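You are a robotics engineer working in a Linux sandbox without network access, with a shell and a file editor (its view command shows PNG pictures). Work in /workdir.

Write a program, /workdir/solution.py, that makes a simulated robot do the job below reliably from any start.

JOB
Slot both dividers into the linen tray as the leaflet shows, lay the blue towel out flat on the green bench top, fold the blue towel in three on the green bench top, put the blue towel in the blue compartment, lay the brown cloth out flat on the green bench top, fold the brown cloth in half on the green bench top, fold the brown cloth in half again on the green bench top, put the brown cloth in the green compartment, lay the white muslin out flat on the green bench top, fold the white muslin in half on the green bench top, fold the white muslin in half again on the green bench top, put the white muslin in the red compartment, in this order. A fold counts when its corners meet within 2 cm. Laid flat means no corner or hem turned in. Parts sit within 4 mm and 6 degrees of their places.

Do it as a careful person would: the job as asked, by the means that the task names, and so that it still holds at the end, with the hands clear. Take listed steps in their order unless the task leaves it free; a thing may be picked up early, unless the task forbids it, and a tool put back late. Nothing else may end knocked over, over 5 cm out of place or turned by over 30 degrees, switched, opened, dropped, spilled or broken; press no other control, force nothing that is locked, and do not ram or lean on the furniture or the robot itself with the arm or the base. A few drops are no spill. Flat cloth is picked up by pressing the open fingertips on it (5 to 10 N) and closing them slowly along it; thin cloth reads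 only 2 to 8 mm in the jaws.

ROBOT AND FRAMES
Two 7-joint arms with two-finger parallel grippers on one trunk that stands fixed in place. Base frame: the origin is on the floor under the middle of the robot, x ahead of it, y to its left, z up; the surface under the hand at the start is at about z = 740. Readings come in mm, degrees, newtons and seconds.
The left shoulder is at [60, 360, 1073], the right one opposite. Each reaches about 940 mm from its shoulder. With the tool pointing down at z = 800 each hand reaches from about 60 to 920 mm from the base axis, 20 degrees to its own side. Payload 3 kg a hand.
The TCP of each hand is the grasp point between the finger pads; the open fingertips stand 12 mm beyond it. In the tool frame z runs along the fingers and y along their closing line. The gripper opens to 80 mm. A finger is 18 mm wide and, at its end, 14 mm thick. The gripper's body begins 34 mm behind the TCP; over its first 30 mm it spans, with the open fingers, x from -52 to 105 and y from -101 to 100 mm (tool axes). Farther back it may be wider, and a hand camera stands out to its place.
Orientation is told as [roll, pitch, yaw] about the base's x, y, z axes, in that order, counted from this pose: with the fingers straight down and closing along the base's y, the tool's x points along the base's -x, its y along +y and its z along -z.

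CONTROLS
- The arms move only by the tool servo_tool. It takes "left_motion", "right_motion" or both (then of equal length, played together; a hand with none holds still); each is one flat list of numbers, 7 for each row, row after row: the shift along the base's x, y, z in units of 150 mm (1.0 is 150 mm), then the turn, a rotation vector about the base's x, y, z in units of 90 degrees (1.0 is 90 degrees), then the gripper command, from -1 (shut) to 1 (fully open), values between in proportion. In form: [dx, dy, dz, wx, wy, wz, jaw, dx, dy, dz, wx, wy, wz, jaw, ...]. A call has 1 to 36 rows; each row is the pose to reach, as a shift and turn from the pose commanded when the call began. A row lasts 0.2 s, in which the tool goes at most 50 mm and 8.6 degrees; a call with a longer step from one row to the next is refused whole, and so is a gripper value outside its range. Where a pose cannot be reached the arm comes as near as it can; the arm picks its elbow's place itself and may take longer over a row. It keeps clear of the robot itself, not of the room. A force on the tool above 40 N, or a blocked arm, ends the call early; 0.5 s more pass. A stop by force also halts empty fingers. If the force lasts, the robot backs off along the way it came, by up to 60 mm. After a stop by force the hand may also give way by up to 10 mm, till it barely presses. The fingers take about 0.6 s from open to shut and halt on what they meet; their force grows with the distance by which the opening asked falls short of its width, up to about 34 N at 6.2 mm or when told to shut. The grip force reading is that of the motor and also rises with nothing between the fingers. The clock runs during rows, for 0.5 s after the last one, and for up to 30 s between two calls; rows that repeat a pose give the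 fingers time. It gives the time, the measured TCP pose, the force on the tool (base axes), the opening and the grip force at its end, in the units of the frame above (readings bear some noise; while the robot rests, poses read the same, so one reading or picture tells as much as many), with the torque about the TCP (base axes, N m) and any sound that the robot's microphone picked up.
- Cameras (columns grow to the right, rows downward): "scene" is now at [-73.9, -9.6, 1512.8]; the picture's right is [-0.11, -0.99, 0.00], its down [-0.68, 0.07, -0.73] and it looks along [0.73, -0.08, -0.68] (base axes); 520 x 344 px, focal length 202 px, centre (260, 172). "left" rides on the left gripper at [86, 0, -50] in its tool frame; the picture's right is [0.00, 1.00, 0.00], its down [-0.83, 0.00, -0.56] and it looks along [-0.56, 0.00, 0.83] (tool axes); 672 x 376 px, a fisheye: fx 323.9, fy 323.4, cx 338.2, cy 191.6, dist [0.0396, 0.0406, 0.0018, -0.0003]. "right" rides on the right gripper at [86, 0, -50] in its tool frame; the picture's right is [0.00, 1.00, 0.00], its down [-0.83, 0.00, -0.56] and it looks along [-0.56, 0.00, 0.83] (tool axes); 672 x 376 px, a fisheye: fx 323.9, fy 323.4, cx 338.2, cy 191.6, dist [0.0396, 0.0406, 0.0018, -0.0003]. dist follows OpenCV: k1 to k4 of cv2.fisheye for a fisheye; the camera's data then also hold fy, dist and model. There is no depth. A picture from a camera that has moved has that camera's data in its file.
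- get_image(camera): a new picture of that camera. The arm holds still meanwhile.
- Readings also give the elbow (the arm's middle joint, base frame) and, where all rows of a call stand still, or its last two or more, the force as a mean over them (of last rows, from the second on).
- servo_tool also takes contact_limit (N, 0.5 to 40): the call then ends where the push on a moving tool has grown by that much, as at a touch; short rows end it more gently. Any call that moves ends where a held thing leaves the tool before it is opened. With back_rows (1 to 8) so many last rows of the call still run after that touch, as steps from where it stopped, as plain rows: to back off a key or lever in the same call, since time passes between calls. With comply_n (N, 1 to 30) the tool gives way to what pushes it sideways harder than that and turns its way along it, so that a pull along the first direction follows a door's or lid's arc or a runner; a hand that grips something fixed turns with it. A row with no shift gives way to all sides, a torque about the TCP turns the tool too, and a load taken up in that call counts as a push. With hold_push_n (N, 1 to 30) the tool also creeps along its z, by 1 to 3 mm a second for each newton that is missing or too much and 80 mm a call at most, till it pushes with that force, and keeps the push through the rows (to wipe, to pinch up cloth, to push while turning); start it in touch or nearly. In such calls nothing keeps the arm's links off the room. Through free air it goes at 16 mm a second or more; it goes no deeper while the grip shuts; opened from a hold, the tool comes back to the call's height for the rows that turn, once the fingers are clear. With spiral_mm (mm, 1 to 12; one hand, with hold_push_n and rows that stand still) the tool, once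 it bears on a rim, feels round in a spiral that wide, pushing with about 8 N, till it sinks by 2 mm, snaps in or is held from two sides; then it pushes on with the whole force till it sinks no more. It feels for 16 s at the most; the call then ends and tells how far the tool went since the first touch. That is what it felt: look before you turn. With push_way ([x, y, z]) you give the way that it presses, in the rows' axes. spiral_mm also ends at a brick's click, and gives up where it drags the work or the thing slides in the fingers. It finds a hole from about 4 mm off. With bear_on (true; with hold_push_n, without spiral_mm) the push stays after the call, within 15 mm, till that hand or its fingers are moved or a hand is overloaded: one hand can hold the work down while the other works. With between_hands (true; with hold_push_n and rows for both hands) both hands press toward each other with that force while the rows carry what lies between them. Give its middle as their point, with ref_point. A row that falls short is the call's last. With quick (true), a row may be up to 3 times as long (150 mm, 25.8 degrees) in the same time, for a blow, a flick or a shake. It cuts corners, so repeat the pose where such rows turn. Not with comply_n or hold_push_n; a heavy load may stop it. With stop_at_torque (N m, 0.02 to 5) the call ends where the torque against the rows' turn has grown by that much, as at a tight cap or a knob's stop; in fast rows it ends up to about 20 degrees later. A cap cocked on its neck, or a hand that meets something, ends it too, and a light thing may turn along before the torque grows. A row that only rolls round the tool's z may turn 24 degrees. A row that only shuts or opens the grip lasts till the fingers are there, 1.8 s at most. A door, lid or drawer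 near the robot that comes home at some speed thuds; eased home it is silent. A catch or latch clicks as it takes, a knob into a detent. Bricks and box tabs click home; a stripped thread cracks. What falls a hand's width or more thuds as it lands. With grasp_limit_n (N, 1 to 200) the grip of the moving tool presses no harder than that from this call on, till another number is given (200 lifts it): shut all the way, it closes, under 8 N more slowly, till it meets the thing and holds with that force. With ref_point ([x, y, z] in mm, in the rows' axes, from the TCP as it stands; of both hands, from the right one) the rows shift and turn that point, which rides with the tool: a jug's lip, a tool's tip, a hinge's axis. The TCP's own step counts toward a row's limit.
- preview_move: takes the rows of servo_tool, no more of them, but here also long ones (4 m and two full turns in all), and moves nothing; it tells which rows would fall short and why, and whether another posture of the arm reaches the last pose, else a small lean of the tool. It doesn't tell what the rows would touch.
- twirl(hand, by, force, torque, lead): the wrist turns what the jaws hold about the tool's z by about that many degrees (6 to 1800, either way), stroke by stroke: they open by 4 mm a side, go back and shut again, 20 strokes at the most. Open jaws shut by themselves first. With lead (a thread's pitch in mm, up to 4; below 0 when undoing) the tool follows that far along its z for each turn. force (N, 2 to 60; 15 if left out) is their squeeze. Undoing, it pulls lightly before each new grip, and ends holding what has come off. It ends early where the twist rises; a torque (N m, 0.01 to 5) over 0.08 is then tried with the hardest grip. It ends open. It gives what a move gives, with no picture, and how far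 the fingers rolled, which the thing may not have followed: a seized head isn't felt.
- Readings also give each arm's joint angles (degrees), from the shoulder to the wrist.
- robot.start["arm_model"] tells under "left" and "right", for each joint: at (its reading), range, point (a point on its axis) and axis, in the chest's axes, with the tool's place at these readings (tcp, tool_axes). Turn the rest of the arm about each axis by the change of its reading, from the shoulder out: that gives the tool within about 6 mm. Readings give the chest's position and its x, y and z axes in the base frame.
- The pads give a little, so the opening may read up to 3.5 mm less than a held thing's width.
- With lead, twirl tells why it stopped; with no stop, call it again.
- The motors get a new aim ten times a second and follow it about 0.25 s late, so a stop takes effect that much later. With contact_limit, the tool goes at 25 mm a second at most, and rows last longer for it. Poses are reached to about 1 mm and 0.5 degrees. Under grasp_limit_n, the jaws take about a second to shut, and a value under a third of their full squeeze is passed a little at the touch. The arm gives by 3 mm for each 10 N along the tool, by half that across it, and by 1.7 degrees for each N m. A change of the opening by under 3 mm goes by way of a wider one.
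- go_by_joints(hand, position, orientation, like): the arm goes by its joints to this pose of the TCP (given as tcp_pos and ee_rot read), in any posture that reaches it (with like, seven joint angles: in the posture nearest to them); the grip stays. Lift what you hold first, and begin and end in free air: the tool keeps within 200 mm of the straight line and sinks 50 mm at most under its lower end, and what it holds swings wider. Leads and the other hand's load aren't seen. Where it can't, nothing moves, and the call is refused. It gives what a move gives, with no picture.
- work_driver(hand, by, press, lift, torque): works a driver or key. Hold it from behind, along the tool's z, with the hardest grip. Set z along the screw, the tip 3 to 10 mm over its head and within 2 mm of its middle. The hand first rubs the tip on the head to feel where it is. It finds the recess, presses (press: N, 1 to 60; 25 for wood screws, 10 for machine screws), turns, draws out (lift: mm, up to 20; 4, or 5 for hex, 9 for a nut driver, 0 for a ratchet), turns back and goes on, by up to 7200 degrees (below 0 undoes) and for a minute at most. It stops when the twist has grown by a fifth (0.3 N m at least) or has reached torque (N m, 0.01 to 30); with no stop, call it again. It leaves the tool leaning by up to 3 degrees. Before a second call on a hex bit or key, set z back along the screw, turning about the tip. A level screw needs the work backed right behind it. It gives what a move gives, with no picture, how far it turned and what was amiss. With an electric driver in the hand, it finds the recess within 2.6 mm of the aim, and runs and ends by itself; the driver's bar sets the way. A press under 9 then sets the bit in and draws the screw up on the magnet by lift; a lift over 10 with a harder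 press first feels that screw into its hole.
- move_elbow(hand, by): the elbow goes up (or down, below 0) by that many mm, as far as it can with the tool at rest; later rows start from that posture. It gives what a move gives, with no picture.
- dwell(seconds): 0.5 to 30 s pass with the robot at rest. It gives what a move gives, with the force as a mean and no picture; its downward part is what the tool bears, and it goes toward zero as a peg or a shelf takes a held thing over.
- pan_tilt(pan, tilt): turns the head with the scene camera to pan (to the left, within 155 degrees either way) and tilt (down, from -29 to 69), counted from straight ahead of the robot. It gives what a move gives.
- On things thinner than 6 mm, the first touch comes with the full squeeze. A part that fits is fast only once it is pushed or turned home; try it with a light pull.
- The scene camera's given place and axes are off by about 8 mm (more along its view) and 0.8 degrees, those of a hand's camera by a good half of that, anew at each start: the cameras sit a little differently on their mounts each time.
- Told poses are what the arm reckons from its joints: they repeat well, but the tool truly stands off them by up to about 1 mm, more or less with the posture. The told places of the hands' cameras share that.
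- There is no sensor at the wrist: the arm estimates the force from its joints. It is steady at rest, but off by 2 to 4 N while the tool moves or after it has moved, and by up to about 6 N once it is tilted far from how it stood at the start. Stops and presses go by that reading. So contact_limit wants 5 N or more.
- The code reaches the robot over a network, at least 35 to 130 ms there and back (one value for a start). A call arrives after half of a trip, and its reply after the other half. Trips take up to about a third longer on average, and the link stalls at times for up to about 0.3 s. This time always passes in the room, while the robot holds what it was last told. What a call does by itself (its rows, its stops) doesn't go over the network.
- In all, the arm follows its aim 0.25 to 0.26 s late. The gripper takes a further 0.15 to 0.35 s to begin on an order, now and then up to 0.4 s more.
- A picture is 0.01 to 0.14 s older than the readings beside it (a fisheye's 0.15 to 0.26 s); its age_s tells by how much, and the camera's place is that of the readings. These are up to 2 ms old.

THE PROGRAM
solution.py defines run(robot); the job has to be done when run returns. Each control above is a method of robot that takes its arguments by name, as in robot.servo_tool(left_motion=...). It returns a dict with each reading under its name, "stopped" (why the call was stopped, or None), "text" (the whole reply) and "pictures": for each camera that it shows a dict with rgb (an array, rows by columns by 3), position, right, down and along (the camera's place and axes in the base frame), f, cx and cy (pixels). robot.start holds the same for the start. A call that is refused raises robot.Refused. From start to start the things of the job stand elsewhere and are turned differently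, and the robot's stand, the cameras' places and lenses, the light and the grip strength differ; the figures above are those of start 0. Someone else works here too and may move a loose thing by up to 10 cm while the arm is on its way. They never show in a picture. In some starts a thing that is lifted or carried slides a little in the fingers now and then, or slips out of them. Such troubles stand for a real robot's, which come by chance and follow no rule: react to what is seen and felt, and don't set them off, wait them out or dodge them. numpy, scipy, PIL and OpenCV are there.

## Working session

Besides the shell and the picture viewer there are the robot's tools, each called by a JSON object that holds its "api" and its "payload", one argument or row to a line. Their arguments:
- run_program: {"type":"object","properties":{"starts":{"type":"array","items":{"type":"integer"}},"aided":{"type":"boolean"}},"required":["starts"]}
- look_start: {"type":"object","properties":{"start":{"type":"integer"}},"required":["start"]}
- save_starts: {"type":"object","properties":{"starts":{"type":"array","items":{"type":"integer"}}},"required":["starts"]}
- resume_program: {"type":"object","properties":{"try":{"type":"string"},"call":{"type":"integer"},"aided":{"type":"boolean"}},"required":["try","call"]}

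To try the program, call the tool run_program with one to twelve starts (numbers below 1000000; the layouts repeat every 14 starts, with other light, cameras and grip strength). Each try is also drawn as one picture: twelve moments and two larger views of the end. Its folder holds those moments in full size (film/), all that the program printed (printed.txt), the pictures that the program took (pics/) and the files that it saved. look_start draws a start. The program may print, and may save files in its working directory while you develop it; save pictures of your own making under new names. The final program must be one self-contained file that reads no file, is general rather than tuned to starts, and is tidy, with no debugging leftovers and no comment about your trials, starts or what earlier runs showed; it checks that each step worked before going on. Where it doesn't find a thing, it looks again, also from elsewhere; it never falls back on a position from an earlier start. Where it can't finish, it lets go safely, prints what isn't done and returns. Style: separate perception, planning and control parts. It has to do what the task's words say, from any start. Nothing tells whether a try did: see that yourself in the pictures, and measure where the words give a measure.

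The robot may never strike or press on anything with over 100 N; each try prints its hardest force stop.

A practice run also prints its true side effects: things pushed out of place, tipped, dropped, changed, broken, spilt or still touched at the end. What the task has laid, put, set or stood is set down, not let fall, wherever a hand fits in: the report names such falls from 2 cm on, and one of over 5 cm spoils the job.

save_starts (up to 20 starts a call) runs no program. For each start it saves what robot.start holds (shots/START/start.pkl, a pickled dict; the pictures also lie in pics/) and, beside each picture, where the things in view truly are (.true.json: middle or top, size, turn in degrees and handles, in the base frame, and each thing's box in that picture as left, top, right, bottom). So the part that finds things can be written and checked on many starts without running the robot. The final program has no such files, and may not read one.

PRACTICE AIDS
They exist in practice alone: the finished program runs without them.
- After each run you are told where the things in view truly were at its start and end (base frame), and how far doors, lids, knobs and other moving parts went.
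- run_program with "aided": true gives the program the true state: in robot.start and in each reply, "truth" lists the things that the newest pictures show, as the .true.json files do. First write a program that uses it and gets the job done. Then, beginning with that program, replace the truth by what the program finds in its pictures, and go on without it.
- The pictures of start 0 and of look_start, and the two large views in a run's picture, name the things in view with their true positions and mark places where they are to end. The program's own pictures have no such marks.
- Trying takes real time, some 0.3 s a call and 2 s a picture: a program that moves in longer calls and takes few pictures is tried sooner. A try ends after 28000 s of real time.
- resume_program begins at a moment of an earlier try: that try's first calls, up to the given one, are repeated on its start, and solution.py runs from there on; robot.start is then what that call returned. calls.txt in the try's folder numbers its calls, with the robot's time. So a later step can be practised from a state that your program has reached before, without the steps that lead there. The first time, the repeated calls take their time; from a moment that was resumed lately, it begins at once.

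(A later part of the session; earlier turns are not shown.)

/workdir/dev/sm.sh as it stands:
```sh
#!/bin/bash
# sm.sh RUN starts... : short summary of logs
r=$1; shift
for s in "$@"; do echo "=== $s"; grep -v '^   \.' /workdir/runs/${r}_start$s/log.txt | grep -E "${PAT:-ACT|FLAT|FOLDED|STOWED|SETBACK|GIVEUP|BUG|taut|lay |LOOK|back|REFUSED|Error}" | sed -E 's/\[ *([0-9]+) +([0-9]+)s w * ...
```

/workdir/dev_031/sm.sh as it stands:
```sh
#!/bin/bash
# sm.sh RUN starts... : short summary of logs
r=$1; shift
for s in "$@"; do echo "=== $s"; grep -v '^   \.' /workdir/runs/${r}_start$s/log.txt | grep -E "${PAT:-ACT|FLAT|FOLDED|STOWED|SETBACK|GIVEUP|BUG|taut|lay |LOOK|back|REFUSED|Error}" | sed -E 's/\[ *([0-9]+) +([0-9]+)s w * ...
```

{"api": "run_program", "payload": {
  "starts": [42,43,44,45,46,47,48,49,50,51,52,53],
  "aided": true
}}

```text
start 42: the program ran to its end; ended at 1221 s after 695 calls; force stops 0; side effects: none; picture: runs/035_start42/film.png
truly, at the start (base frame, mm): long divider middle [783.0, -336.0, 761.0], turned -92.0 degrees; short divider middle [917.0, -207.0, 761.0], turned 4.0 degrees; blue towel middle [682.0, -182.0, 758.0], its own corners [[754.0, -91.0, 752.0], [655.0, -137.0, 741.0], [665.0, -208.0, 794.0], [711.0, -249.0, 741.0]], 24% lying open; green bench top top [913.0, -195.0, 740.0], turned -90.0 degrees; blue compartment top [756.0, -666.0, 746.0], turned -90.0 degrees; brown cloth middle [751.0, 73.0, 757.0], its own corners [[823.0, 69.0, 741.0], [734.0, 164.0, 767.0], [641.0, 83.0, 741.0], [829.0, -28.0, 741.0]], 35% lying open; green compartment top [847.0, -483.0, 746.0], turned -90.0 degrees; white muslin middle [728.0, 319.0, 756.0], its own corners [[786.0, 326.0, 741.0], [716.0, 360.0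, 741.0], [587.0, 330.0, 741.0], [787.0, 220.0, 741.0]], 38% lying open; red compartment top [664.0, -483.0, 746.0], turned -90.0 degrees; linen tray middle [756.0, -575.0, 760.0], turned -90.0 degrees; gift box left front ear middle [623.0, -359.0, 581.0], turned to -0.0 degrees (shut 90.0, open 0.0); gift box left side middle [623.0, -257.0, 581.0], turned to 0.0 degrees (shut 90.0, open 0.0)
truly, at the end (base frame, mm): long divider middle [768.0, -580.0, 767.0], turned -90.0 degrees; short divider middle [768.0, -487.0, 767.0], turned 0.0 degrees; blue towel middle [764.0, -663.0, 753.0], its own corners [[620.0, -610.0, 763.0], [909.0, -598.0, 762.0], [905.0, -715.0, 747.0], [636.0, -735.0, 757.0]], 31% lying open; green bench top top [913.0, -195.0, 740.0], turned -90.0 degrees; blue compartment top [768.0, -671.0, 746.0], turned -90.0 degrees; brown cloth middle [857.0, -491.0, 749.0], its own corners [[792.0, -550.0, 747.0], [792.0, -553.0, 750.0], [788.0, -557.0, 750.0], [794.0, -551.0, 759.0]], 26% lying open; green compartment top [860.0, -488.0, 746.0], turned -90.0 degrees; white muslin middle [622.0, -35.0, 744.0], its own corners [[553.0, -100.0, 741.0], [566.0, -99.0, 742.0], [547.0, -93.0, 746.0], [550.0, -89.0, 746.0]], 26% lying open; red compartment top [677.0, -488.0, 746.0], turned -90.0 degrees; gift box left lid wing middle [634.0, -54.0, 581.0], turned to 0.0 degrees (shut 90.0, open 0.0); gift box left back ear middle [624.0, -155.0, 581.0], turned to 0.0 degrees (shut 90.0, open 0.0); gift box left side middle [623.0, -257.0, 581.0], turned to 0.0 degrees (shut 90.0, open 0.0); gift box left front ear middle [623.0, -359.0, 581.0], turned to -0.0 degrees (shut 90.0, open 0.0)
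truly, parts that move: gift box left front ear turns from 90 (shut) to 0 (open) degrees: -0 at the start, -0 to -0 on the way, -0 at the end; gift box left side turns from 90 (shut) to 0 (open) degrees: 0 at the start, 0 to 0 on the way, 0 at the end; gift box left back ear turns from 90 (shut) to 0 (open) degrees: 0 at the start, 0 to 0 on the way, 0 at the end; gift box left lid wing turns from 90 (shut) to 0 (open) degrees: 0 at the start, 0 to 0 on the way, 0 at the end

start 43: the program ran to its end; ended at 1239 s after 708 calls; force stops 0; side effects: none; picture: runs/035_start43/film.png
truly, at the start (base frame, mm): long divider middle [767.0, -244.0, 761.0], turned -93.0 degrees; short divider middle [872.0, -72.0, 761.0], turned -10.0 degrees; blue towel middle [721.0, -78.0, 759.0], its own corners [[780.0, 25.0, 743.0], [694.0, -36.0, 741.0], [650.0, -92.0, 775.0], [830.0, -178.0, 741.0]], 29% lying open; blue compartment top [756.0, -566.0, 746.0], turned -90.0 degrees; brown cloth middle [740.0, 169.0, 757.0], its own corners [[821.0, 200.0, 741.0], [735.0, 267.0, 767.0], [635.0, 155.0, 741.0], [835.0, 87.0, 742.0]], 38% lying open; green compartment top [847.0, -383.0, 746.0], turned -90.0 degrees; white muslin middle [725.0, 428.0, 755.0], its own corners [[781.0, 446.0, 741.0], [722.0, 487.0, 752.0], [581.0, 422.0, 741.0], [795.0, 344.0, 741.0]], 37% lying open; red compartment top [664.0, -383.0, 746.0], turned -90.0 degrees; linen tray middle [756.0, -475.0, 760.0], turned -90.0 degrees; gift box left front ear middle [623.0, -259.0, 581.0], turned to -0.0 degrees (shut 90.0, open 0.0); gift box left side middle [623.0, -157.0, 581.0], turned to 0.0 degrees (shut 90.0, open 0.0)
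truly, at the end (base frame, mm): long divider middle [762.0, -478.0, 767.0], turned -90.0 degrees; short divider middle [762.0, -385.0, 767.0], turned 0.0 degrees; blue towel middle [761.0, -568.0, 750.0], its own corners [[614.0, -506.0, 764.0], [906.0, -503.0, 755.0], [910.0, -625.0, 753.0], [614.0, -635.0, 755.0]], 34% lying open; green bench top top [913.0, -95.0, 740.0], turned -90.0 degrees; blue compartment top [761.0, -569.0, 746.0], turned -90.0 degrees; brown cloth middle [849.0, -390.0, 749.0], its own corners [[788.0, -456.0, 747.0], [785.0, -455.0, 747.0], [782.0, -455.0, 747.0], [780.0, -450.0, 749.0]], 26% lying open; green compartment top [854.0, -387.0, 746.0], turned -90.0 degrees; white muslin middle [651.0, -6.0, 743.0], its own corners [[719.0, -145.0, 748.0], [719.0, 128.0, 752.0], [712.0, 131.0, 741.0], [706.0, -145.0, 742.0]], 49% lying open; red compartment top [671.0, -385.0, 746.0], turned -90.0 degrees; gift box left side middle [623.0, -157.0, 581.0], turned to 0.0 degrees (shut 90.0, open 0.0); gift box left back ear middle [624.0, -55.0, 581.0], turned to 0.0 degrees (shut 90.0, open 0.0); gift box left front ear middle [623.0, -259.0, 581.0], turned to -0.0 degrees (shut 90.0, open 0.0); gift box left lid wing middle [634.0, 46.0, 581.0], turned to 0.0 degrees (shut 90.0, open 0.0); linen tray middle [762.0, -477.0, 760.0], turned -90.0 degrees; tray leaflet middle [1113.0, -192.0, 873.0], turned -76.0 degrees
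truly, parts that move: gift box left front ear turns from 90 (shut) to 0 (open) degrees: -0 at the start, -0 to -0 on the way, -0 at the end; gift box left side turns from 90 (shut) to 0 (open) degrees: 0 at the start, 0 to 0 on the way, 0 at the end; gift box left back ear turns from 90 (shut) to 0 (open) degrees: 0 at the start, 0 to 0 on the way, 0 at the end; gift box left lid wing turns from 90 (shut) to 0 (open) degrees: 0 at the start, 0 to 0 on the way, 0 at the end

start 44: the program ran to its end; ended at 1205 s after 684 calls; force stops 1, the hardest at 40 N; side effects: none; picture: runs/035_start44/film.png
truly, at the start (base frame, mm): long divider middle [787.0, -335.0, 761.0], turned -88.0 degrees; short divider middle [913.0, -191.0, 761.0], turned -23.0 degrees; blue towel middle [672.0, -175.0, 756.0], its own corners [[741.0, -86.0, 741.0], [646.0, -120.0, 741.0], [622.0, -197.0, 794.0], [769.0, -284.0, 741.0]], 28% lying open; green bench top top [913.0, -195.0, 740.0], turned -90.0 degrees; blue compartment top [756.0, -666.0, 746.0], turned -90.0 degrees; brown cloth middle [796.0, 91.0, 755.0], its own corners [[876.0, 143.0, 741.0], [755.0, 180.0, 768.0], [690.0, 69.0, 741.0], [893.0, -3.0, 742.0]], 38% lying open; green compartment top [847.0, -483.0, 746.0], turned -90.0 degrees; white muslin middle [714.0, 287.0, 755.0], its own corners [[792.0, 309.0, 741.0], [724.0, 347.0, 749.0], [572.0, 301.0, 741.0], [772.0, 172.0, 741.0]], 40% lying open; red compartment top [664.0, -483.0, 746.0], turned -90.0 degrees; linen tray middle [756.0, -575.0, 760.0], turned -90.0 degrees
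truly, at the end (base frame, mm): long divider middle [760.0, -578.0, 767.0], turned -90.0 degrees; short divider middle [760.0, -486.0, 767.0], turned 0.0 degrees; blue towel middle [759.0, -665.0, 749.0], its own corners [[908.0, -726.0, 749.0], [611.0, -725.0, 751.0], [616.0, -600.0, 767.0], [903.0, -600.0, 763.0]], 34% lying open; green bench top top [913.0, -195.0, 740.0], turned -90.0 degrees; blue compartment top [760.0, -669.0, 746.0], turned -90.0 degrees; brown cloth middle [844.0, -490.0, 750.0], its own corners [[788.0, -557.0, 760.0], [775.0, -555.0, 747.0], [779.0, -555.0, 747.0], [793.0, -561.0, 753.0]], 27% lying open; green compartment top [851.0, -486.0, 746.0], turned -90.0 degrees; white muslin middle [714.0, -72.0, 743.0], its own corners [[805.0, -251.0, 744.0], [807.0, -12.0, 745.0], [547.0, 39.0, 752.0], [806.0, 13.0, 747.0]], 51% lying open; red compartment top [668.0, -486.0, 746.0], turned -90.0 degrees; gift box left lid wing middle [634.0, -54.0, 581.0], turned to 0.0 degrees (shut 90.0, open 0.0); gift box left back ear middle [624.0, -155.0, 581.0], turned to 0.0 degrees (shut 90.0, open 0.0); gift box left side middle [623.0, -257.0, 581.0], turned to 0.0 degrees (shut 90.0, open 0.0); gift box left front ear middle [623.0, -359.0, 581.0], turned to -0.0 degrees (shut 90.0, open 0.0)
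truly, parts that move: gift box left front ear turns from 90 (shut) to 0 (open) degrees: -0 at the start, -0 to -0 on the way, -0 at the end; gift box left side turns from 90 (shut) to 0 (open) degrees: 0 at the start, 0 to 0 on the way, 0 at the end; gift box left back ear turns from 90 (shut) to 0 (open) degrees: 0 at the start, 0 to 0 on the way, 0 at the end; gift box left lid wing turns from 90 (shut) to 0 (open) degrees: 0 at the start, 0 to 0 on the way, 0 at the end

start 45: the program ran to its end; ended at 1236 s after 725 calls; force stops 0; side effects: none; picture: runs/035_start45/film.png
truly, at the start (base frame, mm): long divider middle [763.0, -334.0, 761.0], turned -87.0 degrees; short divider middle [890.0, -216.0, 761.0], turned 27.0 degrees; blue towel middle [686.0, -165.0, 759.0], its own corners [[763.0, -83.0, 742.0], [663.0, -123.0, 741.0], [628.0, -143.0, 768.0], [775.0, -251.0, 741.0]], 24% lying open; green bench top top [913.0, -195.0, 740.0], turned -90.0 degrees; blue compartment top [756.0, -666.0, 746.0], turned -90.0 degrees; brown cloth middle [796.0, 91.0, 755.0], its own corners [[876.0, 143.0, 741.0], [755.0, 180.0, 768.0], [690.0, 69.0, 741.0], [893.0, -3.0, 742.0]], 38% lying open; green compartment top [847.0, -483.0, 746.0], turned -90.0 degrees; white muslin middle [714.0, 287.0, 755.0], its own corners [[792.0, 309.0, 741.0], [724.0, 347.0, 749.0], [572.0, 301.0, 741.0], [772.0, 172.0, 741.0]], 40% lying open; red compartment top [664.0, -483.0, 746.0], turned -90.0 degrees; linen tray middle [756.0, -575.0, 760.0], turned -90.0 degrees
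truly, at the end (base frame, mm): long divider middle [761.0, -578.0, 767.0], turned -90.0 degrees; short divider middle [761.0, -486.0, 767.0], turned 0.0 degrees; blue towel middle [760.0, -668.0, 749.0], its own corners [[909.0, -724.0, 756.0], [612.0, -729.0, 750.0], [616.0, -598.0, 760.0], [906.0, -604.0, 763.0]], 35% lying open; green bench top top [913.0, -195.0, 740.0], turned -90.0 degrees; blue compartment top [761.0, -669.0, 746.0], turned -90.0 degrees; brown cloth middle [844.0, -494.0, 754.0], its own corners [[781.0, -553.0, 749.0], [784.0, -552.0, 750.0], [775.0, -549.0, 747.0], [773.0, -549.0, 747.0]], 23% lying open; green compartment top [852.0, -486.0, 746.0], turned -90.0 degrees; white muslin middle [731.0, -77.0, 742.0], its own corners [[595.0, -214.0, 747.0], [598.0, 55.0, 752.0], [862.0, 62.0, 744.0], [868.0, -212.0, 741.0]], 98% lying open; red compartment top [669.0, -486.0, 746.0], turned -90.0 degrees; tray leaflet middle [1139.0, -297.0, 873.0], turned -79.0 degrees; gift box left back ear middle [624.0, -155.0, 581.0], turned to 0.0 degrees (shut 90.0, open 0.0); gift box left side middle [623.0, -257.0, 581.0], turned to 0.0 degrees (shut 90.0, open 0.0); gift box left lid wing middle [634.0, -54.0, 581.0], turned to 0.0 degrees (shut 90.0, open 0.0); gift box left front ear middle [623.0, -359.0, 581.0], turned to -0.0 degrees (shut 90.0, open 0.0); linen tray middle [761.0, -578.0, 760.0], turned -90.0 degrees
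truly, parts that move: gift box left front ear turns from 90 (shut) to 0 (open) degrees: -0 at the start, -0 to -0 on the way, -0 at the end; gift box left side turns from 90 (shut) to 0 (open) degrees: 0 at the start, 0 to 0 on the way, 0 at the end; gift box left back ear turns from 90 (shut) to 0 (open) degrees: 0 at the start, 0 to 0 on the way, 0 at the end; gift box left lid wing turns from 90 (shut) to 0 (open) degrees: 0 at the start, 0 to 0 on the way, 0 at the end

start 46: the program ran to its end; ended at 1213 s after 693 calls; force stops 1, the hardest at 40 N; side effects: none; picture: runs/035_start46/film.png
truly, at the start (base frame, mm): long divider middle [781.0, -344.0, 761.0], turned -96.0 degrees; short divider middle [909.0, -158.0, 761.0], turned 16.0 degrees; blue towel middle [677.0, -174.0, 758.0], its own corners [[745.0, -74.0, 741.0], [649.0, -130.0, 741.0], [614.0, -191.0, 782.0], [779.0, -253.0, 741.0]], 27% lying open; green bench top top [913.0, -195.0, 740.0], turned -90.0 degrees; blue compartment top [756.0, -666.0, 746.0], turned -90.0 degrees; brown cloth middle [820.0, 72.0, 756.0], its own corners [[867.0, 102.0, 741.0], [813.0, 166.0, 772.0], [714.0, 77.0, 741.0], [894.0, -38.0, 742.0]], 35% lying open; green compartment top [847.0, -483.0, 746.0], turned -90.0 degrees; white muslin middle [707.0, 315.0, 755.0], its own corners [[767.0, 330.0, 741.0], [709.0, 364.0, 742.0], [562.0, 316.0, 741.0], [773.0, 213.0, 741.0]], 40% lying open; red compartment top [664.0, -483.0, 746.0], turned -90.0 degrees; linen tray middle [756.0, -575.0, 760.0], turned -90.0 degrees
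truly, at the end (base frame, mm): long divider middle [761.0, -580.0, 767.0], turned -90.0 degrees; short divider middle [760.0, -487.0, 767.0], turned 0.0 degrees; blue towel middle [760.0, -671.0, 749.0], its own corners [[906.0, -598.0, 752.0], [615.0, -606.0, 749.0], [615.0, -738.0, 753.0], [910.0, -725.0, 752.0]], 35% lying open; green bench top top [913.0, -195.0, 740.0], turned -90.0 degrees; blue compartment top [760.0, -671.0, 746.0], turned -90.0 degrees; brown cloth middle [850.0, -496.0, 749.0], its own corners [[785.0, -562.0, 748.0], [785.0, -562.0, 749.0], [785.0, -559.0, 752.0], [789.0, -561.0, 747.0]], 27% lying open; green compartment top [852.0, -488.0, 746.0], turned -90.0 degrees; white muslin middle [708.0, -75.0, 742.0], its own corners [[579.0, 64.0, 741.0], [845.0, 42.0, 741.0], [840.0, -214.0, 746.0], [578.0, -191.0, 766.0]], 95% lying open; red compartment top [669.0, -488.0, 746.0], turned -90.0 degrees; gift box left lid wing middle [634.0, -54.0, 581.0], turned to 0.0 degrees (shut 90.0, open 0.0); tray leaflet middle [1089.0, -260.0, 873.0], turned -91.0 degrees; gift box left back ear middle [624.0, -155.0, 581.0], turned to 0.0 degrees (shut 90.0, open 0.0); gift box left side middle [623.0, -257.0, 581.0], turned to 0.0 degrees (shut 90.0, open 0.0); gift box left front ear middle [623.0, -359.0, 581.0], turned to -0.0 degrees (shut 90.0, open 0.0); linen tray middle [760.0, -579.0, 760.0], turned -90.0 degrees
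truly, parts that move: gift box left front ear turns from 90 (shut) to 0 (open) degrees: -0 at the start, -0 to -0 on the way, -0 at the end; gift box left side turns from 90 (shut) to 0 (open) degrees: 0 at the start, 0 to 0 on the way, 0 at the end; gift box left back ear turns from 90 (shut) to 0 (open) degrees: 0 at the start, 0 to 0 on the way, 0 at the end; gift box left lid wing turns from 90 (shut) to 0 (open) degrees: 0 at the start, 0 to 0 on the way, 0 at the end

start 47: the program ran to its end; ended at 1223 s after 688 calls; force stops 0; side effects: none; picture: runs/035_start47/film.png
truly, at the start (base frame, mm): long divider middle [745.0, -336.0, 761.0], turned -88.0 degrees; short divider middle [897.0, -150.0, 761.0], turned -10.0 degrees; blue towel middle [713.0, -184.0, 758.0], its own corners [[783.0, -79.0, 741.0], [674.0, -122.0, 741.0], [659.0, -182.0, 783.0], [770.0, -229.0, 741.0]], 26% lying open; green bench top top [913.0, -195.0, 740.0], turned -90.0 degrees; blue compartment top [756.0, -666.0, 746.0], turned -90.0 degrees; brown cloth middle [768.0, 59.0, 756.0], its own corners [[838.0, 99.0, 741.0], [757.0, 159.0, 766.0], [649.0, 34.0, 741.0], [869.0, -18.0, 742.0]], 36% lying open; green compartment top [847.0, -483.0, 746.0], turned -90.0 degrees; white muslin middle [714.0, 287.0, 755.0], its own corners [[792.0, 309.0, 741.0], [724.0, 347.0, 749.0], [572.0, 301.0, 741.0], [772.0, 172.0, 741.0]], 40% lying open; red compartment top [664.0, -483.0, 746.0], turned -90.0 degrees; gift box left front ear middle [623.0, -359.0, 581.0], turned to -0.0 degrees (shut 90.0, open 0.0); gift box left side middle [623.0, -257.0, 581.0], turned to 0.0 degrees (shut 90.0, open 0.0); linen tray middle [756.0, -575.0, 760.0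], turned -90.0 degrees
truly, at the end (base frame, mm): long divider middle [761.0, -579.0, 767.0], turned -90.0 degrees; short divider middle [761.0, -487.0, 767.0], turned 0.0 degrees; blue towel middle [760.0, -675.0, 749.0], its own corners [[912.0, -727.0, 754.0], [615.0, -739.0, 753.0], [620.0, -608.0, 763.0], [906.0, -610.0, 759.0]], 35% lying open; green bench top top [913.0, -195.0, 740.0], turned -90.0 degrees; blue compartment top [761.0, -670.0, 746.0], turned -90.0 degrees; brown cloth middle [711.0, -74.0, 742.0], its own corners [[852.0, -206.0, 741.0], [586.0, -208.0, 741.0], [566.0, 58.0, 746.0], [828.0, 52.0, 752.0]], 97% lying open; green compartment top [852.0, -488.0, 746.0], turned -90.0 degrees; white muslin middle [715.0, 288.0, 754.0], its own corners [[824.0, 351.0, 741.0], [724.0, 347.0, 748.0], [572.0, 301.0, 741.0], [778.0, 175.0, 741.0]], 42% lying open; red compartment top [669.0, -487.0, 746.0], turned -90.0 degrees; tray leaflet middle [1124.0, -280.0, 873.0], turned -76.0 degrees; gift box left back ear middle [624.0, -155.0, 581.0], turned to 0.0 degrees (shut 90.0, open 0.0); gift box left side middle [623.0, -257.0, 581.0], turned to 0.0 degrees (shut 90.0, open 0.0); gift box left lid wing middle [634.0, -54.0, 581.0], turned to 0.0 degrees (shut 90.0, open 0.0); gift box left front ear middle [623.0, -359.0, 581.0], turned to -0.0 degrees (shut 90.0, open 0.0); linen tray middle [761.0, -579.0, 760.0], turned -90.0 degrees
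truly, parts that move: gift box left front ear turns from 90 (shut) to 0 (open) degrees: -0 at the start, -0 to -0 on the way, -0 at the end; gift box left side turns from 90 (shut) to 0 (open) degrees: 0 at the start, 0 to 0 on the way, 0 at the end; gift box left back ear turns from 90 (shut) to 0 (open) degrees: 0 at the start, 0 to 0 on the way, 0 at the end; gift box left lid wing turns from 90 (shut) to 0 (open) degrees: 0 at the start, 0 to 0 on the way, 0 at the end

start 48: the program ran to its end; ended at 1201 s after 677 calls; force stops 1, the hardest at 40 N; side effects: none; picture: runs/035_start48/film.png
truly, at the start (base frame, mm): long divider middle [764.0, -382.0, 761.0], turned -92.0 degrees; short divider middle [856.0, -245.0, 761.0], turned 2.0 degrees; blue towel middle [674.0, -221.0, 760.0], its own corners [[748.0, -128.0, 741.0], [649.0, -179.0, 741.0], [621.0, -246.0, 788.0], [773.0, -281.0, 741.0]], 25% lying open; green bench top top [913.0, -245.0, 740.0], turned -90.0 degrees; blue compartment top [756.0, -716.0, 746.0], turned -90.0 degrees; brown cloth middle [731.0, 2.0, 755.0], its own corners [[795.0, 43.0, 741.0], [662.0, 82.0, 762.0], [634.0, 1.0, 741.0], [830.0, -86.0, 741.0]], 36% lying open; green compartment top [847.0, -533.0, 746.0], turned -90.0 degrees; white muslin middle [729.0, 286.0, 755.0], its own corners [[780.0, 300.0, 741.0], [715.0, 338.0, 741.0], [590.0, 276.0, 741.0], [794.0, 214.0, 741.0]], 31% lying open; red compartment top [664.0, -533.0, 746.0], turned -90.0 degrees; linen tray middle [756.0, -625.0, 760.0], turned -90.0 degrees
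truly, at the end (base frame, mm): long divider middle [760.0, -628.0, 767.0], turned -90.0 degrees; short divider middle [760.0, -535.0, 767.0], turned 0.0 degrees; blue towel middle [756.0, -709.0, 750.0], its own corners [[609.0, -654.0, 759.0], [900.0, -638.0, 757.0], [908.0, -753.0, 751.0], [615.0, -778.0, 752.0]], 34% lying open; green bench top top [913.0, -245.0, 740.0], turned -90.0 degrees; blue compartment top [760.0, -719.0, 746.0], turned -90.0 degrees; brown cloth middle [848.0, -544.0, 752.0], its own corners [[782.0, -598.0, 747.0], [787.0, -602.0, 749.0], [783.0, -600.0, 758.0], [782.0, -599.0, 758.0]], 23% lying open; green compartment top [851.0, -536.0, 746.0], turned -90.0 degrees; white muslin middle [661.0, -73.0, 742.0], its own corners [[801.0, 63.0, 741.0], [530.0, 59.0, 742.0], [525.0, -203.0, 741.0], [765.0, -183.0, 750.0]], 96% lying open; red compartment top [668.0, -536.0, 746.0], turned -90.0 degrees; gift box left back ear middle [624.0, -205.0, 581.0], turned to 0.0 degrees (shut 90.0, open 0.0); gift box left lid wing middle [634.0, -104.0, 581.0], turned to 0.0 degrees (shut 90.0, open 0.0); gift box left side middle [623.0, -307.0, 581.0], turned to 0.0 degrees (shut 90.0, open 0.0); gift box left front ear middle [623.0, -409.0, 581.0], turned to -0.0 degrees (shut 90.0, open 0.0)
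truly, parts that move: gift box left front ear turns from 90 (shut) to 0 (open) degrees: -0 at the start, -0 to -0 on the way, -0 at the end; gift box left side turns from 90 (shut) to 0 (open) degrees: 0 at the start, 0 to 0 on the way, 0 at the end; gift box left back ear turns from 90 (shut) to 0 (open) degrees: 0 at the start, 0 to 0 on the way, 0 at the end; gift box left lid wing turns from 90 (shut) to 0 (open) degrees: 0 at the start, 0 to 0 on the way, 0 at the end

start 49: the program ran to its end; ended at 971 s after 590 calls; force stops 0; side effects: none; picture: runs/035_start49/film.png
truly, at the start (base frame, mm): long divider middle [721.0, -338.0, 761.0], turned -92.0 degrees; short divider middle [899.0, -173.0, 761.0], turned 18.0 degrees; blue towel middle [694.0, -177.0, 758.0], its own corners [[747.0, -75.0, 741.0], [673.0, -130.0, 741.0], [632.0, -197.0, 789.0], [798.0, -273.0, 741.0]], 28% lying open; green bench top top [913.0, -195.0, 740.0], turned -90.0 degrees; blue compartment top [756.0, -666.0, 746.0], turned -90.0 degrees; brown cloth middle [807.0, 51.0, 755.0], its own corners [[875.0, 88.0, 741.0], [774.0, 151.0, 767.0], [690.0, 49.0, 741.0], [888.0, -59.0, 742.0]], 38% lying open; green compartment top [847.0, -483.0, 746.0], turned -90.0 degrees; white muslin middle [721.0, 315.0, 758.0], its own corners [[797.0, 335.0, 741.0], [732.0, 373.0, 747.0], [614.0, 317.0, 741.0], [781.0, 210.0, 741.0]], 31% lying open; red compartment top [664.0, -483.0, 746.0], turned -90.0 degrees; gift box left front ear middle [623.0, -359.0, 581.0], turned to -0.0 degrees (shut 90.0, open 0.0); gift box left side middle [623.0, -257.0, 581.0], turned to 0.0 degrees (shut 90.0, open 0.0); linen tray middle [756.0, -575.0, 760.0],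 turned -90.0 degrees; gift box left lid wing middle [634.0, -54.0, 581.0], turned to 0.0 degrees (shut 90.0, open 0.0); gift box left back ear middle [624.0, -155.0, 581.0], turned to 0.0 degrees (shut 90.0, open 0.0)
truly, at the end (base frame, mm): long divider middle [835.0, -576.0, 767.0], turned -89.0 degrees; short divider middle [833.0, -485.0, 767.0], turned 1.0 degrees; blue towel middle [847.0, -669.0, 749.0], its own corners [[717.0, -590.0, 748.0], [995.0, -606.0, 749.0], [994.0, -730.0, 752.0], [703.0, -722.0, 760.0]], 35% lying open; green bench top top [913.0, -195.0, 740.0], turned -90.0 degrees; blue compartment top [835.0, -668.0, 746.0], turned -89.0 degrees; brown cloth middle [899.0, 301.0, 753.0], its own corners [[921.0, 416.0, 747.0], [874.0, 385.0, 768.0], [779.0, 205.0, 741.0], [1017.0, 234.0, 742.0]], 45% lying open; green compartment top [925.0, -485.0, 746.0], turned -89.0 degrees; white muslin middle [721.0, 315.0, 758.0], its own corners [[797.0, 335.0, 741.0], [732.0, 373.0, 747.0], [614.0, 317.0, 741.0], [781.0, 212.0, 741.0]], 31% lying open; red compartment top [742.0, -486.0, 746.0], turned -89.0 degrees
truly, parts that move: gift box left front ear turns from 90 (shut) to 0 (open) degrees: -0 at the start, -0 to -0 on the way, -0 at the end; gift box left side turns from 90 (shut) to 0 (open) degrees: 0 at the start, 0 to 0 on the way, 0 at the end; gift box left lid wing turns from 90 (shut) to 0 (open) degrees: 0 at the start, 0 to 0 on the way, 0 at the end; gift box left back ear turns from 90 (shut) to 0 (open) degrees: 0 at the start, 0 to 0 on the way, 0 at the end
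Could not lay out, fold and put away the blue towel: it is not to be seen on the bench.
Not done: lay out, fold and put away the blue towel; lay out, fold and put away the brown cloth; lay out, fold and put away the white muslin

start 50: the program ran to its end; ended at 1204 s after 711 calls; force stops 1, the hardest at 40 N; side effects: none; picture: runs/035_start50/film.png
truly, at the start (base frame, mm): long divider middle [761.0, -332.0, 761.0], turned -88.0 degrees; short divider middle [917.0, -175.0, 761.0], turned 28.0 degrees; blue towel middle [694.0, -177.0, 758.0], its own corners [[747.0, -75.0, 741.0], [673.0, -130.0, 741.0], [632.0, -197.0, 789.0], [798.0, -273.0, 741.0]], 28% lying open; green bench top top [913.0, -195.0, 740.0], turned -90.0 degrees; blue compartment top [756.0, -666.0, 746.0], turned -90.0 degrees; brown cloth middle [776.0, 62.0, 757.0], its own corners [[840.0, 96.0, 741.0], [747.0, 164.0, 768.0], [677.0, 61.0, 745.0], [831.0, -22.0, 741.0]], 34% lying open; green compartment top [847.0, -483.0, 746.0], turned -90.0 degrees; white muslin middle [748.0, 314.0, 758.0], its own corners [[812.0, 323.0, 741.0], [754.0, 369.0, 742.0], [640.0, 316.0, 742.0], [814.0, 223.0, 741.0]], 30% lying open; red compartment top [664.0, -483.0, 746.0], turned -90.0 degrees
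truly, at the end (base frame, mm): long divider middle [760.0, -575.0, 767.0], turned -91.0 degrees; short divider middle [761.0, -483.0, 767.0], turned -1.0 degrees; blue towel middle [756.0, -665.0, 749.0], its own corners [[900.0, -728.0, 749.0], [605.0, -719.0, 750.0], [616.0, -597.0, 764.0], [905.0, -607.0, 757.0]], 35% lying open; green bench top top [913.0, -195.0, 740.0], turned -90.0 degrees; blue compartment top [759.0, -666.0, 746.0], turned -91.0 degrees; brown cloth middle [849.0, -486.0, 749.0], its own corners [[778.0, -546.0, 748.0], [786.0, -550.0, 747.0], [785.0, -546.0, 763.0], [777.0, -541.0, 748.0]], 27% lying open; green compartment top [852.0, -485.0, 746.0], turned -91.0 degrees; white muslin middle [669.0, -40.0, 741.0], its own corners [[540.0, 100.0, 744.0], [532.0, -172.0, 741.0], [801.0, -178.0, 750.0], [804.0, 90.0, 742.0]], 100% lying open; red compartment top [669.0, -482.0, 746.0], turned -91.0 degrees; gift box left lid wing middle [634.0, -54.0, 581.0], turned to 0.0 degrees (shut 90.0, open 0.0); gift box left back ear middle [624.0, -155.0, 581.0], turned to 0.0 degrees (shut 90.0, open 0.0); gift box left side middle [623.0, -257.0, 581.0], turned to 0.0 degrees (shut 90.0, open 0.0); gift box left front ear middle [623.0, -359.0, 581.0], turned to -0.0 degrees (shut 90.0, open 0.0)
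truly, parts that move: gift box left front ear turns from 90 (shut) to 0 (open) degrees: -0 at the start, -0 to -0 on the way, -0 at the end; gift box left side turns from 90 (shut) to 0 (open) degrees: 0 at the start, 0 to 0 on the way, 0 at the end; gift box left back ear turns from 90 (shut) to 0 (open) degrees: 0 at the start, 0 to 0 on the way, 0 at the end; gift box left lid wing turns from 90 (shut) to 0 (open) degrees: 0 at the start, 0 to 0 on the way, 0 at the end

start 51: the program ran to its end; ended at 1211 s after 693 calls; force stops 0; side effects: none; picture: runs/035_start51/film.png
truly, at the start (base frame, mm): long divider middle [749.0, -235.0, 761.0], turned -92.0 degrees; short divider middle [856.0, -101.0, 761.0], turned -23.0 degrees; blue towel middle [726.0, -78.0, 758.0], its own corners [[799.0, 28.0, 749.0], [699.0, -31.0, 741.0], [679.0, -116.0, 788.0], [784.0, -156.0, 741.0]], 29% lying open; blue compartment top [756.0, -566.0, 746.0], turned -90.0 degrees; brown cloth middle [770.0, 180.0, 758.0], its own corners [[854.0, 245.0, 745.0], [758.0, 256.0, 773.0], [723.0, 196.0, 741.0], [852.0, 79.0, 741.0]], 31% lying open; green compartment top [847.0, -383.0, 746.0], turned -90.0 degrees; white muslin middle [719.0, 424.0, 755.0], its own corners [[772.0, 436.0, 741.0], [704.0, 466.0, 752.0], [572.0, 409.0, 744.0], [797.0, 357.0, 741.0]], 37% lying open; red compartment top [664.0, -383.0, 746.0], turned -90.0 degrees; linen tray middle [756.0, -475.0, 760.0], turned -90.0 degrees; gift box left front ear middle [623.0, -259.0, 581.0], turned to -0.0 degrees (shut 90.0, open 0.0); gift box left side middle [623.0, -157.0, 581.0], turned to 0.0 degrees (shut 90.0, open 0.0)
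truly, at the end (base frame, mm): long divider middle [779.0, -480.0, 767.0], turned -90.0 degrees; short divider middle [779.0, -388.0, 767.0], turned 0.0 degrees; blue towel middle [756.0, -574.0, 749.0], its own corners [[907.0, -508.0, 753.0], [662.0, -563.0, 750.0], [608.0, -634.0, 751.0], [902.0, -634.0, 749.0]], 34% lying open; green bench top top [913.0, -95.0, 740.0], turned -90.0 degrees; blue compartment top [780.0, -572.0, 746.0], turned -90.0 degrees; brown cloth middle [684.0, -2.0, 742.0], its own corners [[555.0, -71.0, 741.0], [818.0, -64.0, 742.0], [819.0, -63.0, 743.0], [553.0, -69.0, 750.0]], 50% lying open; green compartment top [870.0, -388.0, 746.0], turned -90.0 degrees; white muslin middle [719.0, 425.0, 754.0], its own corners [[778.0, 437.0, 741.0], [704.0, 466.0, 752.0], [572.0, 409.0, 744.0], [799.0, 364.0, 741.0]], 37% lying open; red compartment top [687.0, -389.0, 746.0], turned -90.0 degrees; gift box left lid wing middle [634.0, 46.0, 581.0], turned to 0.0 degrees (shut 90.0, open 0.0); gift box left back ear middle [624.0, -55.0, 581.0], turned to 0.0 degrees (shut 90.0, open 0.0); gift box left side middle [623.0, -157.0, 581.0], turned to 0.0 degrees (shut 90.0, open 0.0); gift box left front ear middle [623.0, -259.0, 581.0], turned to -0.0 degrees (shut 90.0, open 0.0)
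truly, parts that move: gift box left front ear turns from 90 (shut) to 0 (open) degrees: -0 at the start, -0 to -0 on the way, -0 at the end; gift box left side turns from 90 (shut) to 0 (open) degrees: 0 at the start, 0 to 0 on the way, 0 at the end; gift box left back ear turns from 90 (shut) to 0 (open) degrees: 0 at the start, 0 to 0 on the way, 0 at the end; gift box left lid wing turns from 90 (shut) to 0 (open) degrees: 0 at the start, 0 to 0 on the way, 0 at the end

start 52: the program ran to its end; ended at 1204 s after 697 calls; force stops 0; side effects: none; picture: runs/035_start52/film.png
truly, at the start (base frame, mm): long divider middle [739.0, -344.0, 761.0], turned -87.0 degrees; short divider middle [907.0, -209.0, 761.0], turned 9.0 degrees; blue towel middle [645.0, -164.0, 758.0], its own corners [[707.0, -63.0, 742.0], [617.0, -109.0, 741.0], [588.0, -194.0, 785.0], [688.0, -234.0, 741.0]], 26% lying open; green bench top top [913.0, -195.0, 740.0], turned -90.0 degrees; blue compartment top [756.0, -666.0, 746.0], turned -90.0 degrees; brown cloth middle [732.0, 77.0, 756.0], its own corners [[802.0, 107.0, 741.0], [715.0, 141.0, 772.0], [626.0, 65.0, 741.0], [825.0, -15.0, 742.0]], 34% lying open; green compartment top [847.0, -483.0, 746.0], turned -90.0 degrees; white muslin middle [708.0, 318.0, 756.0], its own corners [[767.0, 334.0, 741.0], [712.0, 359.0, 741.0], [592.0, 333.0, 742.0], [772.0, 222.0, 741.0]], 33% lying open; red compartment top [664.0, -483.0, 746.0], turned -90.0 degrees; linen tray middle [756.0, -575.0, 760.0], turned -90.0 degrees; gift box left front ear middle [623.0, -359.0, 581.0], turned to -0.0 degrees (shut 90.0, open 0.0); gift box left side middle [623.0, -257.0, 581.0], turned to 0.0 degrees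 (shut 90.0, open 0.0); gift box left back ear middle [624.0, -155.0, 581.0], turned to 0.0 degrees (shut 90.0, open 0.0)
truly, at the end (base frame, mm): long divider middle [762.0, -575.0, 767.0], turned -90.0 degrees; short divider middle [762.0, -482.0, 767.0], turned 0.0 degrees; blue towel middle [646.0, -39.0, 743.0], its own corners [[800.0, -188.0, 747.0], [806.0, 104.0, 742.0], [669.0, 105.0, 744.0], [654.0, -185.0, 743.0]], 67% lying open; green bench top top [913.0, -195.0, 740.0], turned -90.0 degrees; blue compartment top [762.0, -666.0, 746.0], turned -90.0 degrees; brown cloth middle [891.0, 302.0, 756.0], its own corners [[966.0, 307.0, 741.0], [910.0, 382.0, 744.0], [781.0, 187.0, 741.0], [955.0, 323.0, 742.0]], 38% lying open; green compartment top [852.0, -482.0, 746.0], turned -90.0 degrees; white muslin middle [708.0, 318.0, 756.0], its own corners [[767.0, 334.0, 741.0], [712.0, 359.0, 741.0], [592.0, 333.0, 742.0], [772.0, 222.0, 741.0]], 33% lying open; red compartment top [669.0, -483.0, 746.0], turned -90.0 degrees; gift box left lid wing middle [634.0, -54.0, 581.0], turned to 0.0 degrees (shut 90.0, open 0.0); gift box left back ear middle [624.0, -155.0, 581.0], turned to 0.0 degrees (shut 90.0, open 0.0); gift box left side middle [623.0, -257.0, 581.0], turned to 0.0 degrees (shut 90.0, open 0.0); gift box left front ear middle [623.0, -359.0, 581.0], turned to -0.0 degrees (shut 90.0, open 0.0)
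truly, parts that move: gift box left front ear turns from 90 (shut) to 0 (open) degrees: -0 at the start, -0 to -0 on the way, -0 at the end; gift box left side turns from 90 (shut) to 0 (open) degrees: 0 at the start, 0 to 0 on the way, 0 at the end; gift box left back ear turns from 90 (shut) to 0 (open) degrees: 0 at the start, 0 to 0 on the way, 0 at the end; gift box left lid wing turns from 90 (shut) to 0 (open) degrees: 0 at the start, 0 to 0 on the way, 0 at the end

start 53: the program ran to its end; ended at 1049 s after 633 calls; force stops 0; side effects: none; picture: runs/035_start53/film.png
truly, at the start (base frame, mm): long divider middle [726.0, -336.0, 761.0], turned -88.0 degrees; short divider middle [876.0, -176.0, 761.0], turned 29.0 degrees; blue towel middle [744.0, -174.0, 757.0], its own corners [[817.0, -67.0, 741.0], [725.0, -119.0, 741.0], [573.0, -269.0, 741.0], [795.0, -251.0, 742.0]], 34% lying open; green bench top top [913.0, -195.0, 740.0], turned -90.0 degrees; blue compartment top [756.0, -666.0, 746.0], turned -90.0 degrees; brown cloth middle [764.0, 56.0, 755.0], its own corners [[844.0, 109.0, 741.0], [736.0, 132.0, 775.0], [661.0, 43.0, 746.0], [866.0, -31.0, 742.0]], 39% lying open; green compartment top [847.0, -483.0, 746.0], turned -90.0 degrees; white muslin middle [692.0, 319.0, 755.0], its own corners [[760.0, 345.0, 741.0], [692.0, 378.0, 749.0], [543.0, 315.0, 742.0], [753.0, 225.0, 741.0]], 39% lying open; red compartment top [664.0, -483.0, 746.0], turned -90.0 degrees; linen tray middle [756.0, -575.0, 760.0], turned -90.0 degrees
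truly, at the end (base frame, mm): long divider middle [761.0, -580.0, 767.0], turned -90.0 degrees; short divider middle [760.0, -488.0, 767.0], turned 0.0 degrees; blue towel middle [758.0, -675.0, 749.0], its own corners [[614.0, -608.0, 762.0], [905.0, -612.0, 753.0], [910.0, -725.0, 751.0], [616.0, -743.0, 754.0]], 36% lying open; green bench top top [913.0, -195.0, 740.0], turned -90.0 degrees; blue compartment top [761.0, -671.0, 746.0], turned -90.0 degrees; brown cloth middle [834.0, -495.0, 751.0], its own corners [[775.0, -563.0, 747.0], [779.0, -559.0, 747.0], [774.0, -560.0, 757.0], [777.0, -566.0, 747.0]], 25% lying open; green compartment top [851.0, -487.0, 746.0], turned -90.0 degrees; white muslin middle [667.0, -492.0, 752.0], its own corners [[601.0, -544.0, 747.0], [598.0, -554.0, 753.0], [598.0, -559.0, 747.0], [599.0, -543.0, 747.0]], 25% lying open; red compartment top [668.0, -488.0, 746.0], turned -90.0 degrees; linen tray middle [760.0, -579.0, 760.0], turned -90.0 degrees
truly, parts that move: gift box left front ear turns from 90 (shut) to 0 (open) degrees: -0 at the start, -0 to -0 on the way, -0 at the end; gift box left side turns from 90 (shut) to 0 (open) degrees: 0 at the start, 0 to 0 on the way, 0 at the end; gift box left back ear turns from 90 (shut) to 0 (open) degrees: 0 at the start, 0 to 0 on the way, 0 at the end; gift box left lid wing turns from 90 (shut) to 0 (open) degrees: 0 at the start, 0 to 0 on the way, 0 at the end
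The dividers are in their slots, and the three cloths lie folded in their compartments.
```

```bash
cd /workdir; PAT="SETBACK|FOLDED|FLAT|STOWED|DIVIDER|TIMEUP|fetch|astray" W=140 dev/sm.sh 035 42 43 44 45 46 47 | uniq -f2
```

```text
=== 42
35 55s SETBACK the long divider did not find its slots
196 364s FLAT 3 T0.97
221 403s FOLDED 0.6666666666666666 flaw -5 [415. 297.] [303 275 290 275] [4 3 4 4] [289, 290, 146, 144, 325, 323]
254 454s FOLDED 1 flaw -2 [276 297. ] [299 141 299 143] [6. 2 5 5] [288, 294, 134, 132, 320, 320]
289 522s STOWED T0.31 [767 -671. ] [289, 270, 118, 126, 304, 305]
289 522s astray 0 {'red patch': 0, 'green patch': 0, 'bench': 0} 1.2134842399902641
370 670s FLAT 2 T0.97
407 726s FOLDED 1 flaw -3 [277. 277.] [281 138 273 129] [7. 5 4 1] [9, 8, 272, 267, 270, 269]
453 800s FOLDED 1 flaw -3 [277. 138] [141 138 141 144. ] [5 3 3 6] [2, 10, 8, 6, 9, 4]
488 864s STOWED T0.26 [859 -489. ] [4, 12, 6, 12, 9, 9]
488 864s astray 0 {'red patch': 0, 'bench': 0} 1.0034276479557924
595 1059s FLAT 2 T0.94
641 1128s FOLDED 1 flaw -2 [277. 277.] [283 137 275 144. ] [4. 8. 2 4] [14, 3, 266, 268, 267, 267]
687 1203s FOLDED 1 flaw -3 [277. 138] [141 141 142 141] [4 6 6 3] [13, 4, 19, 11, 10, 18]
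695 1221s TIMEUP
=== 43
244 446s FLAT 4 T0.97
285 516s FOLDED 0.6666666666666666 flaw -5 [415. 297.] [301 269 289 274. ] [4 3 3 4. ] [292, 292, 133, 138, 324, 321]
318 570s FOLDED 1 flaw -1 [276 297. ] [297 142 297 141. ] [4 1 6 4] [295, 296, 125, 136, 322, 324]
353 638s STOWED T0.34 [761 -568. ] [292, 296, 122, 129, 319, 320]
353 638s astray 0 {'red patch': 0, 'green patch': 0, 'bench': 0} 1.2656687355482537
430 775s FLAT 2 T0.97
468 834s FOLDED 1 flaw -2 [277. 277.] [277 137 277 127] [1 5 4. 6] [2, 3, 273, 272, 274, 271]
537 940s FOLDED 1 flaw -4 [277. 138] [138 137. 142 138] [3 2 4 4] [7, 6, 6, 16, 12, 9]
572 1004s STOWED T0.26 [854 -385] [3, 6, 3, 10, 6, 7]
572 1004s astray 0 {'red patch': 0, 'bench': 0} 1.0134369013019848
673 1183s FLAT 2 T0.98
708 1239s TIMEUP
=== 44
138 234s FLAT 2 T0.98
171 288s FOLDED 0.6666666666666666 flaw -7 [415. 297.] [298 275 290 275] [5 5 3. 1] [294, 295, 140, 145, 325, 329]
203 338s FOLDED 1 flaw -4 [276 297. ] [299 140 297 144] [4 7 6 3] [297, 297, 129, 132, 322, 327]
238 404s STOWED T0.34 [760 -667] [297, 287, 126, 127, 319, 318]
238 404s astray 0 {'red patch': 0, 'green patch': 0, 'bench': 0} 1.2350979676280882
412 715s FLAT 3 T0.97
450 772s FOLDED 1 flaw -9 [277. 277.] [276 135 272 136] [5 3 3 1] [273, 271, 4, 16, 270, 274]
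488 835s FOLDED 1 flaw -5 [277. 138] [136 138 135 137] [3 3 4 2] [12, 18, 3, 13, 12, 17]
523 898s STOWED T0.27 [851 -484] [18, 16, 4, 9, 16, 20]
523 898s astray 0 {'red patch': 0, 'bench': 0} 1.0768288391612038
684 1205s TIMEUP
=== 45
129 220s FLAT 2 T0.99
169 286s FOLDED 0.6666666666666666 flaw -4 [415. 297.] [301 275 293 275] [4 4 4. 1] [295, 294, 140, 146, 325, 330]
202 336s FOLDED 1 flaw -2 [276 297. ] [301 141 301 144. ] [3 4 5 6] [297, 295, 132, 137, 324, 327]
238 405s STOWED T0.35 [761 -668] [297, 290, 131, 120, 319, 320]
238 405s astray 0 {'red patch': 0, 'green patch': 0, 'bench': 0} 1.2356821224291104
357 617s FLAT 3 T0.97
395 674s FOLDED 1 flaw -7 [277. 277.] [275 134 275 138] [2 2 8 7] [2, 5, 270, 271, 272, 269]
441 745s FOLDED 1 flaw -4 [277. 138] [144. 139 136. 137] [5 4 5 1] [3, 3, 5, 6, 4, 7]
476 809s STOWED T0.23 [852 -485] [3, 2, 10, 9, 7, 12]
476 809s astray 0 {'red patch': 0, 'bench': 0} 0.9283582478593492
624 1068s FLAT 5 T0.96
661 1124s FOLDED 1 flaw 1 [277. 277.] [279 136 276 143] [7 12 4 4] [258, 270, 21, 5, 271, 257]
669 1143s SETBACK the fold is not neat
725 1236s TIMEUP
=== 46
175 314s FLAT 2 T0.98
208 365s FOLDED 0.6666666666666666 flaw -3 [415. 297.] [302 282 287 274] [2 5 6. 3] [294, 288, 150, 143, 322, 330]
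241 416s FOLDED 1 flaw 0 [276 297. ] [304 141 298 135] [5 5 3 1] [297, 295, 121, 129, 319, 324]
249 435s SETBACK the fold is not neat
299 523s FLAT 2 T0.97
323 562s FOLDED 0.6666666666666666 flaw -3 [415. 297.] [302 272 296 272] [4 2. 3 2] [293, 294, 138, 144, 325, 326]
355 613s FOLDED 1 flaw 0 [276 297. ] [302 142. 303 141] [4 3. 9 3] [293, 294, 135, 129, 323, 322]
390 682s STOWED T0.35 [760 -672] [291, 295, 132, 127, 323, 318]
390 682s astray 0 {'red patch': 0, 'green patch': 0, 'bench': 0} 1.2255567725447243
476 834s FLAT 2 T0.99
514 893s FOLDED 1 flaw -5 [277. 277.] [280 136 273 140] [7 4 2 1] [272, 273, 13, 7, 272, 273]
560 968s FOLDED 1 flaw -4 [277. 138] [141 136 141 140] [5 4 5 3] [2, 11, 4, 7, 5, 9]
596 1035s STOWED T0.27 [852 -490] [1, 7, 4, 4, 5, 5]
596 1035s astray 0 {'red patch': 0, 'bench': 0} 1.0101004835199208
693 1213s TIMEUP
=== 47
158 275s FLAT 3 T0.97
191 330s FOLDED 0.6666666666666666 flaw -4 [415. 297.] [298 271. 294 276] [4 3 5 4] [293, 292, 140, 138, 320, 328]
224 381s FOLDED 1 flaw -2 [276 297. ] [301 143 299 142] [5 3 8 2] [298, 293, 136, 129, 322, 327]
260 448s STOWED T0.35 [760 -672. ] [297, 286, 131, 117, 315, 318]
260 448s astray 0 {'red patch': 0, 'green patch': 0, 'bench': 0} 1.2106608251186564
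302 532s SETBACK the left hand fell short
408 726s FLAT 2 T0.98
445 782s FOLDED 1 flaw -0 [277. 277.] [279 127. 279 139] [4 4 1. 6] [6, 16, 274, 268, 275, 267]
491 856s FOLDED 1 flaw 2 [277. 138] [135 138 148 142] [4 2 3 12] [9, 4, 10, 14, 15, 7]
499 875s SETBACK the fold is not neat
688 1223s TIMEUP
```

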